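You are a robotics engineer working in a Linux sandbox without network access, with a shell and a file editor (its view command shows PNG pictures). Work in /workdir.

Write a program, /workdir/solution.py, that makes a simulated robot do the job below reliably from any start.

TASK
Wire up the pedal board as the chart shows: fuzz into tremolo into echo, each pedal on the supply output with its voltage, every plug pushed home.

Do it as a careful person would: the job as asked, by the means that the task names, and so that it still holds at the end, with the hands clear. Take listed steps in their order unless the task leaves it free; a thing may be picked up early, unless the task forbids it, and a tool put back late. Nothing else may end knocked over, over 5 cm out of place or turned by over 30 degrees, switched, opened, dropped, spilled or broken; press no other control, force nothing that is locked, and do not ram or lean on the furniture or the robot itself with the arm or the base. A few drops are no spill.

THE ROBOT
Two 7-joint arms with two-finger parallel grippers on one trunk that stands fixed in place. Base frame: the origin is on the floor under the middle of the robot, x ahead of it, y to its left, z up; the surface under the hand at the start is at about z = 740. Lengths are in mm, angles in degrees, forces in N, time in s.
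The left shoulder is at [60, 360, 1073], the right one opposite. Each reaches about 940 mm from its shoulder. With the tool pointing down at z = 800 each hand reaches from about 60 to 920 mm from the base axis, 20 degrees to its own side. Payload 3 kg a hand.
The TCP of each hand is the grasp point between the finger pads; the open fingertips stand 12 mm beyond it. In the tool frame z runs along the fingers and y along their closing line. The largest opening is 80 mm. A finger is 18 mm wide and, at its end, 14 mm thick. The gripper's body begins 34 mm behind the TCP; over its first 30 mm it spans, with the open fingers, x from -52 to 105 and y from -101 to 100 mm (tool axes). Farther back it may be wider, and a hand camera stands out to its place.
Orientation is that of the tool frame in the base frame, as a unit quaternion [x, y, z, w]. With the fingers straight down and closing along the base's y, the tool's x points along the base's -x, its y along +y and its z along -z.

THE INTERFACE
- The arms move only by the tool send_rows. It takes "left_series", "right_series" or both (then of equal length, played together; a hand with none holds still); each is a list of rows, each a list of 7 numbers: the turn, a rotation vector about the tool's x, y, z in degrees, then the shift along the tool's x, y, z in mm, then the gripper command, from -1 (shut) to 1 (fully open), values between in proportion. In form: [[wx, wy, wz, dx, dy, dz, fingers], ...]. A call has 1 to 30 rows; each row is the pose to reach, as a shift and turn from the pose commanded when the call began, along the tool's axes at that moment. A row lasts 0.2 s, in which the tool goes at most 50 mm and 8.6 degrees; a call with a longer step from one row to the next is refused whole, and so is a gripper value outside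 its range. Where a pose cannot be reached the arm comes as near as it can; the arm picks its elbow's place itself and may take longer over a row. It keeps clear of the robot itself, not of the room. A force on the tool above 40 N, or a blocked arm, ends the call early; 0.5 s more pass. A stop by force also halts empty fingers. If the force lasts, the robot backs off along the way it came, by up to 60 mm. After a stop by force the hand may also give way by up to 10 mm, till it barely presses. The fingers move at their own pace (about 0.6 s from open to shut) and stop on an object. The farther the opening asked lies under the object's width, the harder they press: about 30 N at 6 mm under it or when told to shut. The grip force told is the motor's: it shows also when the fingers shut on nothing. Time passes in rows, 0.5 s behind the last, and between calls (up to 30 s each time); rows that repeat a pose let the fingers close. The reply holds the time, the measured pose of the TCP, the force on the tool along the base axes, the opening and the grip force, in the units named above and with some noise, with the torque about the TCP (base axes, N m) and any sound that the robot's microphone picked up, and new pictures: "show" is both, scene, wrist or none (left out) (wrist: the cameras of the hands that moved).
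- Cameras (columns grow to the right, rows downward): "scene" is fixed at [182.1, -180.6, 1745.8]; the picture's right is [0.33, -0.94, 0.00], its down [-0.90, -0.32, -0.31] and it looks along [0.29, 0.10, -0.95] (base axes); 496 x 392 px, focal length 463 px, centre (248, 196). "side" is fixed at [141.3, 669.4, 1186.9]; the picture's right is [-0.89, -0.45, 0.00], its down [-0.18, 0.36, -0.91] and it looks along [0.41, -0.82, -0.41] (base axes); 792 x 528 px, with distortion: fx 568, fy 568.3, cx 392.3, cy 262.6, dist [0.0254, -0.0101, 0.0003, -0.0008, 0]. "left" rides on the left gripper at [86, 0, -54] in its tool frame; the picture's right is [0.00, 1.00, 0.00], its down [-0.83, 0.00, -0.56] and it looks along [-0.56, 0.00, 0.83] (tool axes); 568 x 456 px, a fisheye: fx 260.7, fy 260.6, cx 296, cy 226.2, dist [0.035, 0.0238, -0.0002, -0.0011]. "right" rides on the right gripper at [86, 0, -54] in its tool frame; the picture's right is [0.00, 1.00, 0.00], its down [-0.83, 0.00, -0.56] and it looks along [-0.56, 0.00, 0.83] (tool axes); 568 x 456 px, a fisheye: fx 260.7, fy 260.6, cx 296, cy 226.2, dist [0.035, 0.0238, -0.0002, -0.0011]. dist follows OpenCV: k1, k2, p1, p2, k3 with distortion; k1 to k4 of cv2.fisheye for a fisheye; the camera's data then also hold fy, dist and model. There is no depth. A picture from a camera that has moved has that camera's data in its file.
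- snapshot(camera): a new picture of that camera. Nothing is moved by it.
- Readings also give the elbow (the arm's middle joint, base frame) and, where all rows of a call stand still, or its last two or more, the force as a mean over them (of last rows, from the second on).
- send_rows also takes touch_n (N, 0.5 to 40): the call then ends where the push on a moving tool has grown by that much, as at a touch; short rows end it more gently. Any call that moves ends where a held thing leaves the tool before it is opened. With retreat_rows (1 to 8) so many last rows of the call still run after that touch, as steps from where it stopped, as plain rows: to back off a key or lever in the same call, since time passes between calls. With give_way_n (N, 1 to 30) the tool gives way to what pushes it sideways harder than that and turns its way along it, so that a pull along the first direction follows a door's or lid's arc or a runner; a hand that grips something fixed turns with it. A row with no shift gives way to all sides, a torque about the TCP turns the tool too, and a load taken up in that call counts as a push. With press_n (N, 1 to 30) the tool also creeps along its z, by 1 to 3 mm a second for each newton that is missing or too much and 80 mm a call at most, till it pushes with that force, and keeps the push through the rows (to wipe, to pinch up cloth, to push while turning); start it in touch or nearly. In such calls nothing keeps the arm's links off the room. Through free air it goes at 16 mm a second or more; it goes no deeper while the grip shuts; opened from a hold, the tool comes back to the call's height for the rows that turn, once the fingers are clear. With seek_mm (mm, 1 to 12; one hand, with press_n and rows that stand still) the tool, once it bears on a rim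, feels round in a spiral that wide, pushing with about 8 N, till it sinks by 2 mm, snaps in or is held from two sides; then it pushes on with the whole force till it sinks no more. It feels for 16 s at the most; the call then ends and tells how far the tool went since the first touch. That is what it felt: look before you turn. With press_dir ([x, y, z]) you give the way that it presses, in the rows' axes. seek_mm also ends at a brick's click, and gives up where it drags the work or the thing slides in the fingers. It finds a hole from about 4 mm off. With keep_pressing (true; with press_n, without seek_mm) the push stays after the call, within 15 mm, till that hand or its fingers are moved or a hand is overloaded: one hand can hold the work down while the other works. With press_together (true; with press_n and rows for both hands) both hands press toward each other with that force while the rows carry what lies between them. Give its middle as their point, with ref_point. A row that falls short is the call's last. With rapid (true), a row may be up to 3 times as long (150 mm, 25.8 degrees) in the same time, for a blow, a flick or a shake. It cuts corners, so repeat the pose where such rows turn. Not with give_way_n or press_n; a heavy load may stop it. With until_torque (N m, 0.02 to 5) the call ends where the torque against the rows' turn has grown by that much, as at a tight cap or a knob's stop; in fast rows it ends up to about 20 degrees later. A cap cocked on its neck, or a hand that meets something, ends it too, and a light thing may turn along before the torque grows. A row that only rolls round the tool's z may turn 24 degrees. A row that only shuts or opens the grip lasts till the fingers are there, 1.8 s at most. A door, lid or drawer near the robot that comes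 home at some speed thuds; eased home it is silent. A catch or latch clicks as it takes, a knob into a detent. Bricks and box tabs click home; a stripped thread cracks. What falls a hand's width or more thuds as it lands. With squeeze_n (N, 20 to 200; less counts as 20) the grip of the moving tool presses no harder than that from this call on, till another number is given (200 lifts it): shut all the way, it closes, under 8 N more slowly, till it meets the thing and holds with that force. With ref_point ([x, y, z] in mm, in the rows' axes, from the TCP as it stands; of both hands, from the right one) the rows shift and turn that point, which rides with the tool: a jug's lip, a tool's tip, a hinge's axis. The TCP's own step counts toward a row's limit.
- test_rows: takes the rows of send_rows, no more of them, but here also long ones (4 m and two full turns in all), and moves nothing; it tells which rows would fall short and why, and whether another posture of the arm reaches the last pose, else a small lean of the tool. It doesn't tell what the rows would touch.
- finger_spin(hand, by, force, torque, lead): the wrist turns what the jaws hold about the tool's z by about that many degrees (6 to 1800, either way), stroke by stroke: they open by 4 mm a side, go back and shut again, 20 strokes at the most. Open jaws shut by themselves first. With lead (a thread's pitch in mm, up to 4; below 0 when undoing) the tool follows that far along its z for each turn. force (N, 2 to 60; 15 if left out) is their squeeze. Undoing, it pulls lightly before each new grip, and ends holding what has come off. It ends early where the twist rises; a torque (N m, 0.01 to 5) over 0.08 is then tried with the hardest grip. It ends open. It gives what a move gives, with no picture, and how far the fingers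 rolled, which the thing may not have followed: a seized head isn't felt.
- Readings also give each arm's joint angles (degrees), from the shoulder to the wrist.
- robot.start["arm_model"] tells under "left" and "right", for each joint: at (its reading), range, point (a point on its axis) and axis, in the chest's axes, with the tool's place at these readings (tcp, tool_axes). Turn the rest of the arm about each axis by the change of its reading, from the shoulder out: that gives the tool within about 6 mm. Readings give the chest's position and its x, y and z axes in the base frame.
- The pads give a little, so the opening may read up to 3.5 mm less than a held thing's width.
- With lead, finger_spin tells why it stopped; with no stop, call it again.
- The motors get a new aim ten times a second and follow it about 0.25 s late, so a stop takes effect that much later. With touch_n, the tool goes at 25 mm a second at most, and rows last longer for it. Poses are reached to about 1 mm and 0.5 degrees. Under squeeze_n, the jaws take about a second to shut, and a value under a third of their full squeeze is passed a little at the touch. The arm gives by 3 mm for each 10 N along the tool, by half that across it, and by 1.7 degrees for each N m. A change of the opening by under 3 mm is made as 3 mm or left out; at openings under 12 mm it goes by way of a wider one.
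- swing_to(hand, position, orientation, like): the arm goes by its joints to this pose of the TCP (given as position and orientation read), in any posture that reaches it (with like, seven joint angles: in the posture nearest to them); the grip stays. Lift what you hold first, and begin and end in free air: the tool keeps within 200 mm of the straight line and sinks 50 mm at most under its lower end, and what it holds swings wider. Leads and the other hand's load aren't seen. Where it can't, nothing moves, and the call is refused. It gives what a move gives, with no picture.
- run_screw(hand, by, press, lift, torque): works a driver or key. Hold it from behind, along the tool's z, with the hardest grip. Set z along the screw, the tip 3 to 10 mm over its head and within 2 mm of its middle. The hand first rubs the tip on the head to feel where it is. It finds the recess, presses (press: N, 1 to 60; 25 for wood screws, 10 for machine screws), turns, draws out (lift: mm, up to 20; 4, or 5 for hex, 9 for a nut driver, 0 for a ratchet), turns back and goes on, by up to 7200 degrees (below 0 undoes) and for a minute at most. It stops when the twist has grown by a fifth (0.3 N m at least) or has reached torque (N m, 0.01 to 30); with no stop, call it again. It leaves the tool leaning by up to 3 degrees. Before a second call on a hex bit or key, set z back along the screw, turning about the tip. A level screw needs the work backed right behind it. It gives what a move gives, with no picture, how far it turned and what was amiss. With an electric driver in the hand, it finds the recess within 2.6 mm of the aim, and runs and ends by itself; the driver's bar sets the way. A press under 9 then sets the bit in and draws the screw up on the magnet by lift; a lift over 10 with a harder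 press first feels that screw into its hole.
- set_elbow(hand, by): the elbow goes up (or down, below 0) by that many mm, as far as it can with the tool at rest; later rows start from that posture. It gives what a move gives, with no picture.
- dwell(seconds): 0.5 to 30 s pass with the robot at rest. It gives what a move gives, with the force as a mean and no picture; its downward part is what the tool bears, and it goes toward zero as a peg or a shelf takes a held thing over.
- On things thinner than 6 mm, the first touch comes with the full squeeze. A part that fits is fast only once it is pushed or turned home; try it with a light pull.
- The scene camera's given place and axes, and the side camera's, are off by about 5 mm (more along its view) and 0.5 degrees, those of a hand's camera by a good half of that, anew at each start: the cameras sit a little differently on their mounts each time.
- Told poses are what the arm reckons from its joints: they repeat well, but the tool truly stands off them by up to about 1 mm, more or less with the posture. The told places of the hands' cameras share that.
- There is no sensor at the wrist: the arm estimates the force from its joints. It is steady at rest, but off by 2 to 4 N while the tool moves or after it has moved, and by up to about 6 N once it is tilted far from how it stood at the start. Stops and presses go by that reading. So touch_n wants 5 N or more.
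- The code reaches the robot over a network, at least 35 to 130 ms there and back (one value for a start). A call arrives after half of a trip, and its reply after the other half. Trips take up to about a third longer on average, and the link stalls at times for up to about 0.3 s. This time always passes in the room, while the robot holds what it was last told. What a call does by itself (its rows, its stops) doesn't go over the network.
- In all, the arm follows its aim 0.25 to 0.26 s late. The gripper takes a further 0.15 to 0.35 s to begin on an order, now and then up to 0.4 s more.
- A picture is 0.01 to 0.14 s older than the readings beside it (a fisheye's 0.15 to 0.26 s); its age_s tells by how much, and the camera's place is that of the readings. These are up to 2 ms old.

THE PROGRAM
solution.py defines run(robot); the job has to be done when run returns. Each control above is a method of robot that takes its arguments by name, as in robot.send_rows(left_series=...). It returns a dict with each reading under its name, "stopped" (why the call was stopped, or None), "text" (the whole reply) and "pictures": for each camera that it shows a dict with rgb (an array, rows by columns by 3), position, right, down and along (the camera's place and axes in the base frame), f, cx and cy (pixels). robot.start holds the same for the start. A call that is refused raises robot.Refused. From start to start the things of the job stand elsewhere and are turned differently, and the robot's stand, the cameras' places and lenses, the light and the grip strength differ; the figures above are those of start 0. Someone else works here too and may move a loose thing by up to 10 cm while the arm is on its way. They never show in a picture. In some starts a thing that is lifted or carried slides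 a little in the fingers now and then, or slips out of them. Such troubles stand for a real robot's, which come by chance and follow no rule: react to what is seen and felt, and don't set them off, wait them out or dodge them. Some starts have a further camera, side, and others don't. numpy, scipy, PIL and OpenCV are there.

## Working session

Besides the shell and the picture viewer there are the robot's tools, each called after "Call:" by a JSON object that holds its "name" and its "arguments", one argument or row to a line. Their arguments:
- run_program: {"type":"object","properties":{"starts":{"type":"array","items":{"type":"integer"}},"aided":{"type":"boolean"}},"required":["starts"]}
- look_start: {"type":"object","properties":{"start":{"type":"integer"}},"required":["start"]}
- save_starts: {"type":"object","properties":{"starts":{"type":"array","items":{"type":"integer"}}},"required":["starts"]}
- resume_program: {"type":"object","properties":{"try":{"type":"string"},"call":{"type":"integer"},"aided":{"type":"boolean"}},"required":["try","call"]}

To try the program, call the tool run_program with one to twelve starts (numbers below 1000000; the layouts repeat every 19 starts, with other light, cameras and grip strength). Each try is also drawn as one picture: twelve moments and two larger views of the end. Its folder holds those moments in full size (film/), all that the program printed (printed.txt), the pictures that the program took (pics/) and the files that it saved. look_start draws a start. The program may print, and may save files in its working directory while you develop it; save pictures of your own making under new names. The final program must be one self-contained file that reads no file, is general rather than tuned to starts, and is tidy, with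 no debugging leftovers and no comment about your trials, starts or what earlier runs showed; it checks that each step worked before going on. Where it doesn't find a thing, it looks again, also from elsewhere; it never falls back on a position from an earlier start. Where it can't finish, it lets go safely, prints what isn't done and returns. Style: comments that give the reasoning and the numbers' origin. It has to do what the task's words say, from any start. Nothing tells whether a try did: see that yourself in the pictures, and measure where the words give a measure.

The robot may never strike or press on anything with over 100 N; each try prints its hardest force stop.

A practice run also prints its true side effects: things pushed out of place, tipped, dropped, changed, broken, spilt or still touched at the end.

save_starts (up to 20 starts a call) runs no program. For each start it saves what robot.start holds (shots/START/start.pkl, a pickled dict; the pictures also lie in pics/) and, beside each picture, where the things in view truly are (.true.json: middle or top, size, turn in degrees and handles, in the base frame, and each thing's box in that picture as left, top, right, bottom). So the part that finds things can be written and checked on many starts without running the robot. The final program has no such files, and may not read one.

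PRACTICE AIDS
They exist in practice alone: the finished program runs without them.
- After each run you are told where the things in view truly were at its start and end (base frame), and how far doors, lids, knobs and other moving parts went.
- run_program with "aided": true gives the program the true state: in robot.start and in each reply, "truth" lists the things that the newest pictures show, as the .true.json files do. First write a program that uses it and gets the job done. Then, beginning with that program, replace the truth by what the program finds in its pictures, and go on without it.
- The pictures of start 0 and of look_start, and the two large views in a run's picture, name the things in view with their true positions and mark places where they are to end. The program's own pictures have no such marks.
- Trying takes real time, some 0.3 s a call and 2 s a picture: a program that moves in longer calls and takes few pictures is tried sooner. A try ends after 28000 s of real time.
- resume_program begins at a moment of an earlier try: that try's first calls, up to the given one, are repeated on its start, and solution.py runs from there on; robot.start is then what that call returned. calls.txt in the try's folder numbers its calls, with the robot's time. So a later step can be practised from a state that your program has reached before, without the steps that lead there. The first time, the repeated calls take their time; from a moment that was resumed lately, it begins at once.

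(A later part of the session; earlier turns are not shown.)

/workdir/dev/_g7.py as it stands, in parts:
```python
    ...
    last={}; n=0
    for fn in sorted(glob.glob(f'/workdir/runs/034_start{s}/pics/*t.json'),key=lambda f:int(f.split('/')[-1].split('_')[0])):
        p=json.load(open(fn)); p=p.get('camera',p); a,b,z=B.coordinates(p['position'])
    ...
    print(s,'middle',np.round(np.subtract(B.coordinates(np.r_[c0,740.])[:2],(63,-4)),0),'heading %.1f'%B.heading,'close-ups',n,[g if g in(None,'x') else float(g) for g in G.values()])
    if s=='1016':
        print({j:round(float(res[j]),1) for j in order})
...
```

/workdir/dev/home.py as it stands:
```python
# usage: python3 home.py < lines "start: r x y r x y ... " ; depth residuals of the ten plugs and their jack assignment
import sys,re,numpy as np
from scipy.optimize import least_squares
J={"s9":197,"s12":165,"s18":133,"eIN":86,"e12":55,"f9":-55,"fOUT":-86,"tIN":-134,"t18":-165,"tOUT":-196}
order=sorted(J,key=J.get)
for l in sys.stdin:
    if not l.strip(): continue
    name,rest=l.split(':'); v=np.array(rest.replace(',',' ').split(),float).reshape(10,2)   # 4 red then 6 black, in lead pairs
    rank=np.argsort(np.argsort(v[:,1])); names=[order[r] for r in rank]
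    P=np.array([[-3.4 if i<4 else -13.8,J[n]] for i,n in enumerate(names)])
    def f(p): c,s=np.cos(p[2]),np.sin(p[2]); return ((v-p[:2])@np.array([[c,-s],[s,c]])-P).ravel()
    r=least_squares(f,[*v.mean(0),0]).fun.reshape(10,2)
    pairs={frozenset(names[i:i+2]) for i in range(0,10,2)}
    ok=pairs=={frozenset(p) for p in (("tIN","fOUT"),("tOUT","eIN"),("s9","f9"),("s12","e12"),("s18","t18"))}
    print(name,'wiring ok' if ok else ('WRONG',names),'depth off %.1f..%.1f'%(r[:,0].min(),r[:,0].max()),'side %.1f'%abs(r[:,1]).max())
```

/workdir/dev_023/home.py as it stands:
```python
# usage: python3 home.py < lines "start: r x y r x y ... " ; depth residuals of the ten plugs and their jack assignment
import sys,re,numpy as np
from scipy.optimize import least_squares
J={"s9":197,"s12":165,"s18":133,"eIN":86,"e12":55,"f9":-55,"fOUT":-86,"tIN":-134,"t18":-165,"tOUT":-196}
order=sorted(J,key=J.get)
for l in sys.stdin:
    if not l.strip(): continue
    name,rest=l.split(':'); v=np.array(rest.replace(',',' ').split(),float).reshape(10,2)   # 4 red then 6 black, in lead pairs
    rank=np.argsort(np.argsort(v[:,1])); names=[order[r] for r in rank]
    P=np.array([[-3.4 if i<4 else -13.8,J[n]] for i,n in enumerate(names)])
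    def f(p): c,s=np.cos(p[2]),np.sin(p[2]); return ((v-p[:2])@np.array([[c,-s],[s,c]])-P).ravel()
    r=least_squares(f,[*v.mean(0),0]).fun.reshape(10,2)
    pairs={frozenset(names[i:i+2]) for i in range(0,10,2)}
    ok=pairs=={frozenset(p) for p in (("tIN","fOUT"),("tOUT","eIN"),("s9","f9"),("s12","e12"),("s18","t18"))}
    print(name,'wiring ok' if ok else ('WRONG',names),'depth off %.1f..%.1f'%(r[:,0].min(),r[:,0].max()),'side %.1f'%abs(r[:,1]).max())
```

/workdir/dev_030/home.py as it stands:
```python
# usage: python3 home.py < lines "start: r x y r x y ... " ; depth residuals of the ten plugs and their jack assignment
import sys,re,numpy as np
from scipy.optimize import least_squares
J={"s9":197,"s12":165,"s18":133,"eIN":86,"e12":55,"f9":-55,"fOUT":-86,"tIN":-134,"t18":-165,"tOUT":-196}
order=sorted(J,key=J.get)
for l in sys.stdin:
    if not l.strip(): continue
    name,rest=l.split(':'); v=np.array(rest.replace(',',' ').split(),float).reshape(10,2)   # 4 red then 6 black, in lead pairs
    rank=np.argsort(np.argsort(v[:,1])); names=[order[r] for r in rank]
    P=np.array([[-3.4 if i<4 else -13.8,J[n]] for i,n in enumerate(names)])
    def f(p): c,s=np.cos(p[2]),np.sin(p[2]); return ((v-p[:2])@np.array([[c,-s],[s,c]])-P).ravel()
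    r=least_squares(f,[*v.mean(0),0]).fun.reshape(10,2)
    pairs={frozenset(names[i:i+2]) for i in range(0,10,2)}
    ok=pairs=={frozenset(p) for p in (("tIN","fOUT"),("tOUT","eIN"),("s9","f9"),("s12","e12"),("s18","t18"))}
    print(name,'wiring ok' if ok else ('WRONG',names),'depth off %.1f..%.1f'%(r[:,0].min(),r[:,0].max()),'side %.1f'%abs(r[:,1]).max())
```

```bash
cd /workdir; python3 dev/home.py <<'EOF'
1024: 639 37 617 -244 625 -134 621 -182 635 117 626 7 637 149 617 -103 609 -213 632 85
1025: 498 2 496 -45 505 174 493 -107 498 254 493 144 499 286 489 34 484 -76 496 222
1026: 559 -199 545 82 554 -90 556 -138 531 160 536 51 529 193 542 -59 532 129 547 -169
1027: 657 -212 652 -260 675 -41 646 -321 662 -71 673 39 677 71 650 -180 670 7 639 -290
1028: 684 -182 691 -229 660 -11 699 -290 639 66 654 -43 635 97 670 -152 644 34 685 -261
1029: 636 119 613 -161 622 -52 618 -100 614 -20 634 231 632 199 623 89 605 -130 629 167
1030: 575 -123 581 -171 556 47 588 -232 537 125 549 16 533 157 562 -93 574 -203 540 93
1031: 605 -120 606 -168 602 52 607 -230 590 130 592 20 589 163 594 -89 591 99 596 -200
1032: 544 -132 546 -84 542 -194 552 88 545 198 537 -53 543 135 532 -161 541 57 545 167
1033: 611 -137 611 -185 609 35 611 -247 599 114 599 4 598 146 600 -106 599 82 601 -216
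1034: 547 -161 548 -209 544 11 549 -271 533 90 535 -20 532 122 536 -130 538 -240 533 58
1035: 645 -245 648 -293 635 -73 652 -355 620 5 626 -105 618 37 633 -215 622 -27 640 -324
EOF
cmp solution.py final_034.py && cmp solution.py runs/035_start1035/solution.py && echo same; cat runs/035_*/printed.txt | sort | uniq -c
cd dev; python3 - <<'EOF'
s=open('_g7.py').read()
i=s.index("E='''"); j=s.index("'''",i+5)
E='''1024: 698 -59 639 37 617 -244 625 -134 621 -182 635 117 626 7 637 149 617 -103 609 -213 632 85
1025: 568 81 498 2 496 -45 505 174 493 -107 498 254 493 144 499 286 489 34 484 -76 496 222
1026: 612 -6 559 -199 545 82 554 -90 556 -138 531 160 536 51 529 193 542 -59 532 129 547 -169
1027: 733 -139 657 -212 652 -260 675 -41 646 -321 662 -71 673 39 677 71 650 -180 670 7 639 -290
1028: 740 -92 684 -182 691 -229 660 -11 699 -290 639 66 654 -43 635 97 670 -152 644 34 685 -261
1029: 695 23 636 119 613 -161 622 -52 618 -100 614 -20 634 231 632 199 623 89 605 -130 629 167
1030: 632 -35 575 -123 581 -171 556 47 588 -232 537 125 549 16 533 157 562 -93 574 -203 540 93
1031: 670 -38 605 -120 606 -168 602 52 607 -230 590 130 592 20 589 163 594 -89 591 99 596 -200
1032: 615 -5 544 -132 546 -84 542 -194 552 88 545 198 537 -53 543 135 532 -161 541 57 545 167
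1033: 678 -56 611 -137 611 -185 609 35 611 -247 599 114 599 4 598 146 600 -106 599 82 601 -216
1034: 612 -79 547 -161 548 -209 544 11 549 -271 533 90 535 -20 532 122 536 -130 538 -240 533 58
1035: 708 -160 645 -245 648 -293 635 -73 652 -355 620 5 626 -105 618 37 633 -215 622 -27 640 -324'''
s=s[:i]+"E='''"+E+s[j:]
open('_g8.py','w').write(s.replace('034_start','035_start').replace("s=='1016'","s=='1032'"))
EOF
python3 _g8.py
```

```text
1024 wiring ok depth off -0.5..0.4 side 0.7
1025 wiring ok depth off -0.4..0.3 side 0.6
1026 wiring ok depth off -0.3..0.3 side 0.6
1027 wiring ok depth off -0.3..0.4 side 0.5
1028 wiring ok depth off -0.4..0.4 side 0.6
1029 wiring ok depth off -0.4..0.3 side 0.7
1030 wiring ok depth off -0.4..0.5 side 0.8
1031 wiring ok depth off -0.4..0.4 side 0.6
1032 wiring ok depth off -0.7..0.5 side 1.6
1033 wiring ok depth off -0.5..0.5 side 0.0
1034 wiring ok depth off -0.3..0.6 side 0.1
1035 wiring ok depth off -0.5..0.4 side 0.4
same
     12 All five leads are plugged in and home.
1024 middle [ 0. -1.] heading -4.5 close-ups 10 [0.25, 0.25, 0.5, 0.5, 0.5, 0.25, 0.75, 0.25, 0.25, 0.0]
1025 middle [ 1. -1.] heading -2.4 close-ups 10 [0.25, 0.25, 0.5, 0.25, 0.25, 0.25, 0.25, 0.25, 0.0, 0.0]
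1026 middle [-4. -1.] heading 2.9 close-ups 12 [0.25, 0.25, 0.25, 0.25, 0.25, 0.25, 0.5, 0.5, 0.25, 0.25]
1027 middle [ 1. -1.] heading -6.0 close-ups 16 [0.75, 0.5, 0.25, None, None, None, 0.25, 0.0, 0.0, 0.25]
1028 middle [ 1. -1.] heading 7.9 close-ups 10 [0.75, 0.5, 0.75, 0.25, 0.25, 0.25, 0.75, 0.5, 0.25, 0.25]
1029 middle [ 0. -1.] heading -4.6 close-ups 10 [0.0, 0.25, 0.25, 0.25, 0.25, 0.25, 0.5, 0.5, 0.25, 0.5]
1030 middle [-0. -1.] heading 6.5 close-ups 10 [0.0, 0.0, 0.25, 0.5, 0.5, 0.0, 0.25, 0.0, 0.0, 0.25]
1031 middle [ 0. -1.] heading 1.1 close-ups 10 [0.0, 0.0, 0.25, 0.25, 0.0, 0.25, 0.25, 0.0, -0.25, 0.0]
1032 middle [-0. -0.] heading -2.1 close-ups 13 [0.25, 0.25, 0.25, 0.5, 0.25, 0.0, 0.25, 0.25, 0.25, 0.5]
{'tremolo OUT': 0.1, 'tremolo 18 V': -0.7, 'tremolo IN': -0.1, 'fuzz OUT': 0.2, 'fuzz 9 V': 0.4, 'echo 12 V': 0.5, 'echo IN': -0.0, 'supply 18 V': -0.3, 'supply 12 V': 0.5, 'supply 9 V': -0.6}
1033 middle [ 2. -2.] heading 0.4 close-ups 10 [0.0, 0.0, 0.25, 0.25, 0.0, 0.25, 0.25, 0.25, 0.0, 0.25]
1034 middle [-0. -1.] heading 0.9 close-ups 10 [0.25, 0.25, 0.25, 0.25, 0.25, 0.25, 0.25, 0.25, 0.25, 0.0]
1035 middle [ 1. -1.] heading 3.4 close-ups 10 [0.25, 0.0, 0.25, 0.25, 0.0, 0.0, 0.25, 0.0, 0.0, 0.0]
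```

View /workdir/runs/035_start1032/film.png

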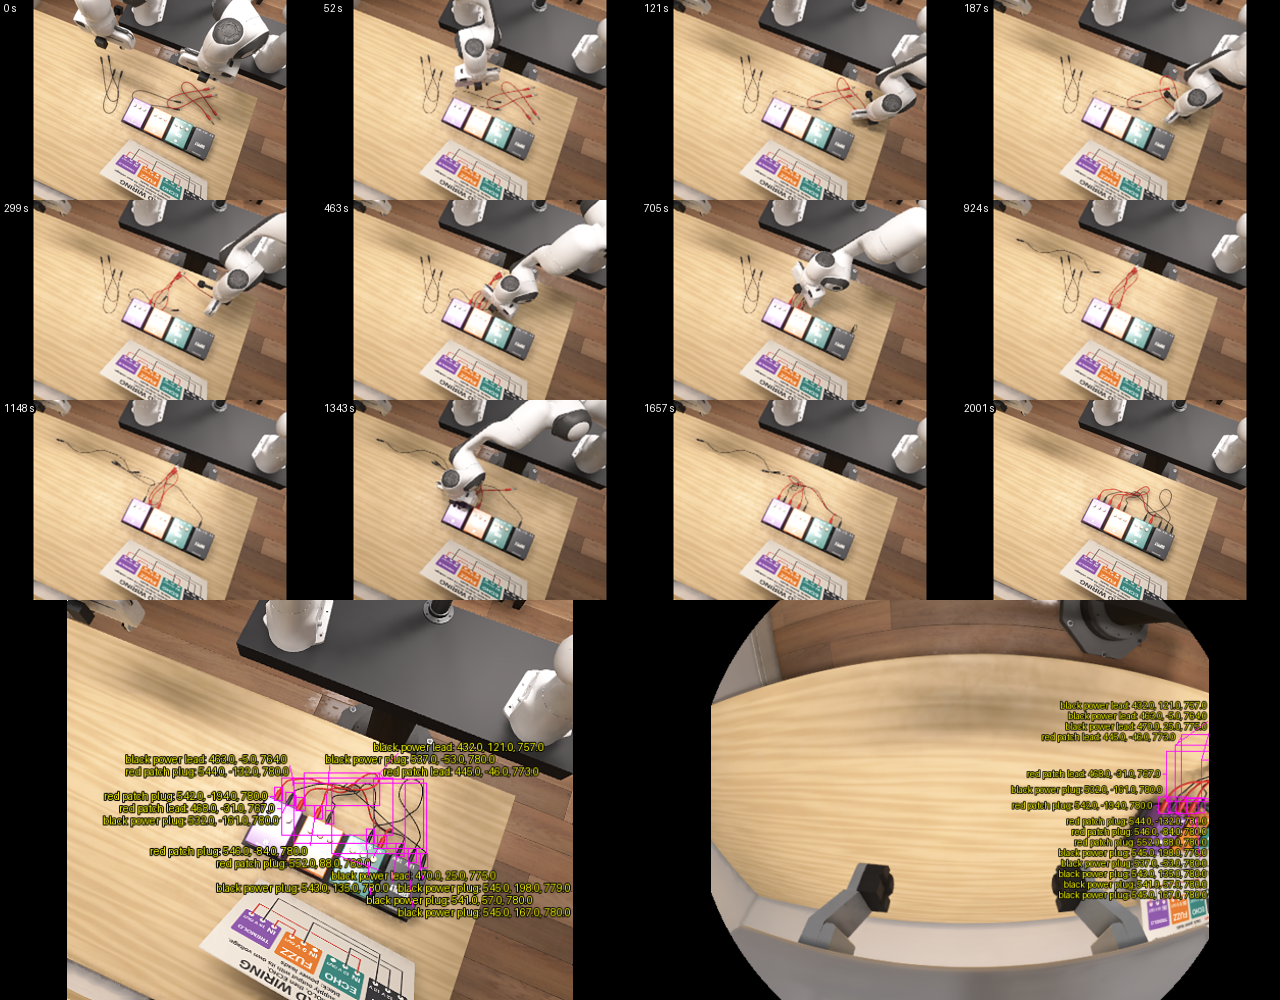

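```bash
cd /workdir; grep -nE "^(import|from) " solution.py; echo "-- file/debug/truth use:"; grep -nE "open\(|pickle|imread|imwrite|json|truth|dbg|#D|time\.sleep|TODO" solution.py; echo "-- prints:"; grep -n "print(" solution.py; echo "-- remarks on tries:"; grep -niE "(#|\"\"\").*(\bstarts? [0-9]|\btries\b|\blayout|earlier run|\bbatch|\baided)" solution.py; echo "-- end"; wc -l solution.py; cmp solution.py runs/035_start1024/solution.py && echo "identical to the tested file"
```

```text
8:import contextlib
9:import itertools
10:from dataclasses import dataclass, replace
12:import cv2
13:import numpy as np
14:from scipy import ndimage
15:from scipy.linalg import orth
16:from scipy.optimize import least_squares
17:from scipy.spatial.distance import cdist
18:from scipy.spatial.transform import Rotation
-- file/debug/truth use:
-- prints:
923:    def footprint(self, point, heading, opening):
973:            under, between = self.footprint(point, plug.heading + slant, opening)
1007:                             + self.footprint(point, way, 0.0)[0] / 40.0 + min(in_the_way / 400.0, 4.0))
1030:            crowding = sum(self.footprint(point, headings[0], 16.0)) - 20.0 * kind.cord_radius ** 2 / 1.4
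1761:            print(f"Giving up: {trouble}.")
1767:        print("Not done: " + "; ".join(undone) if undone else "All five leads are plugged in and home.")
-- remarks on tries:
-- end
1771 solution.py
identical to the tested file
```

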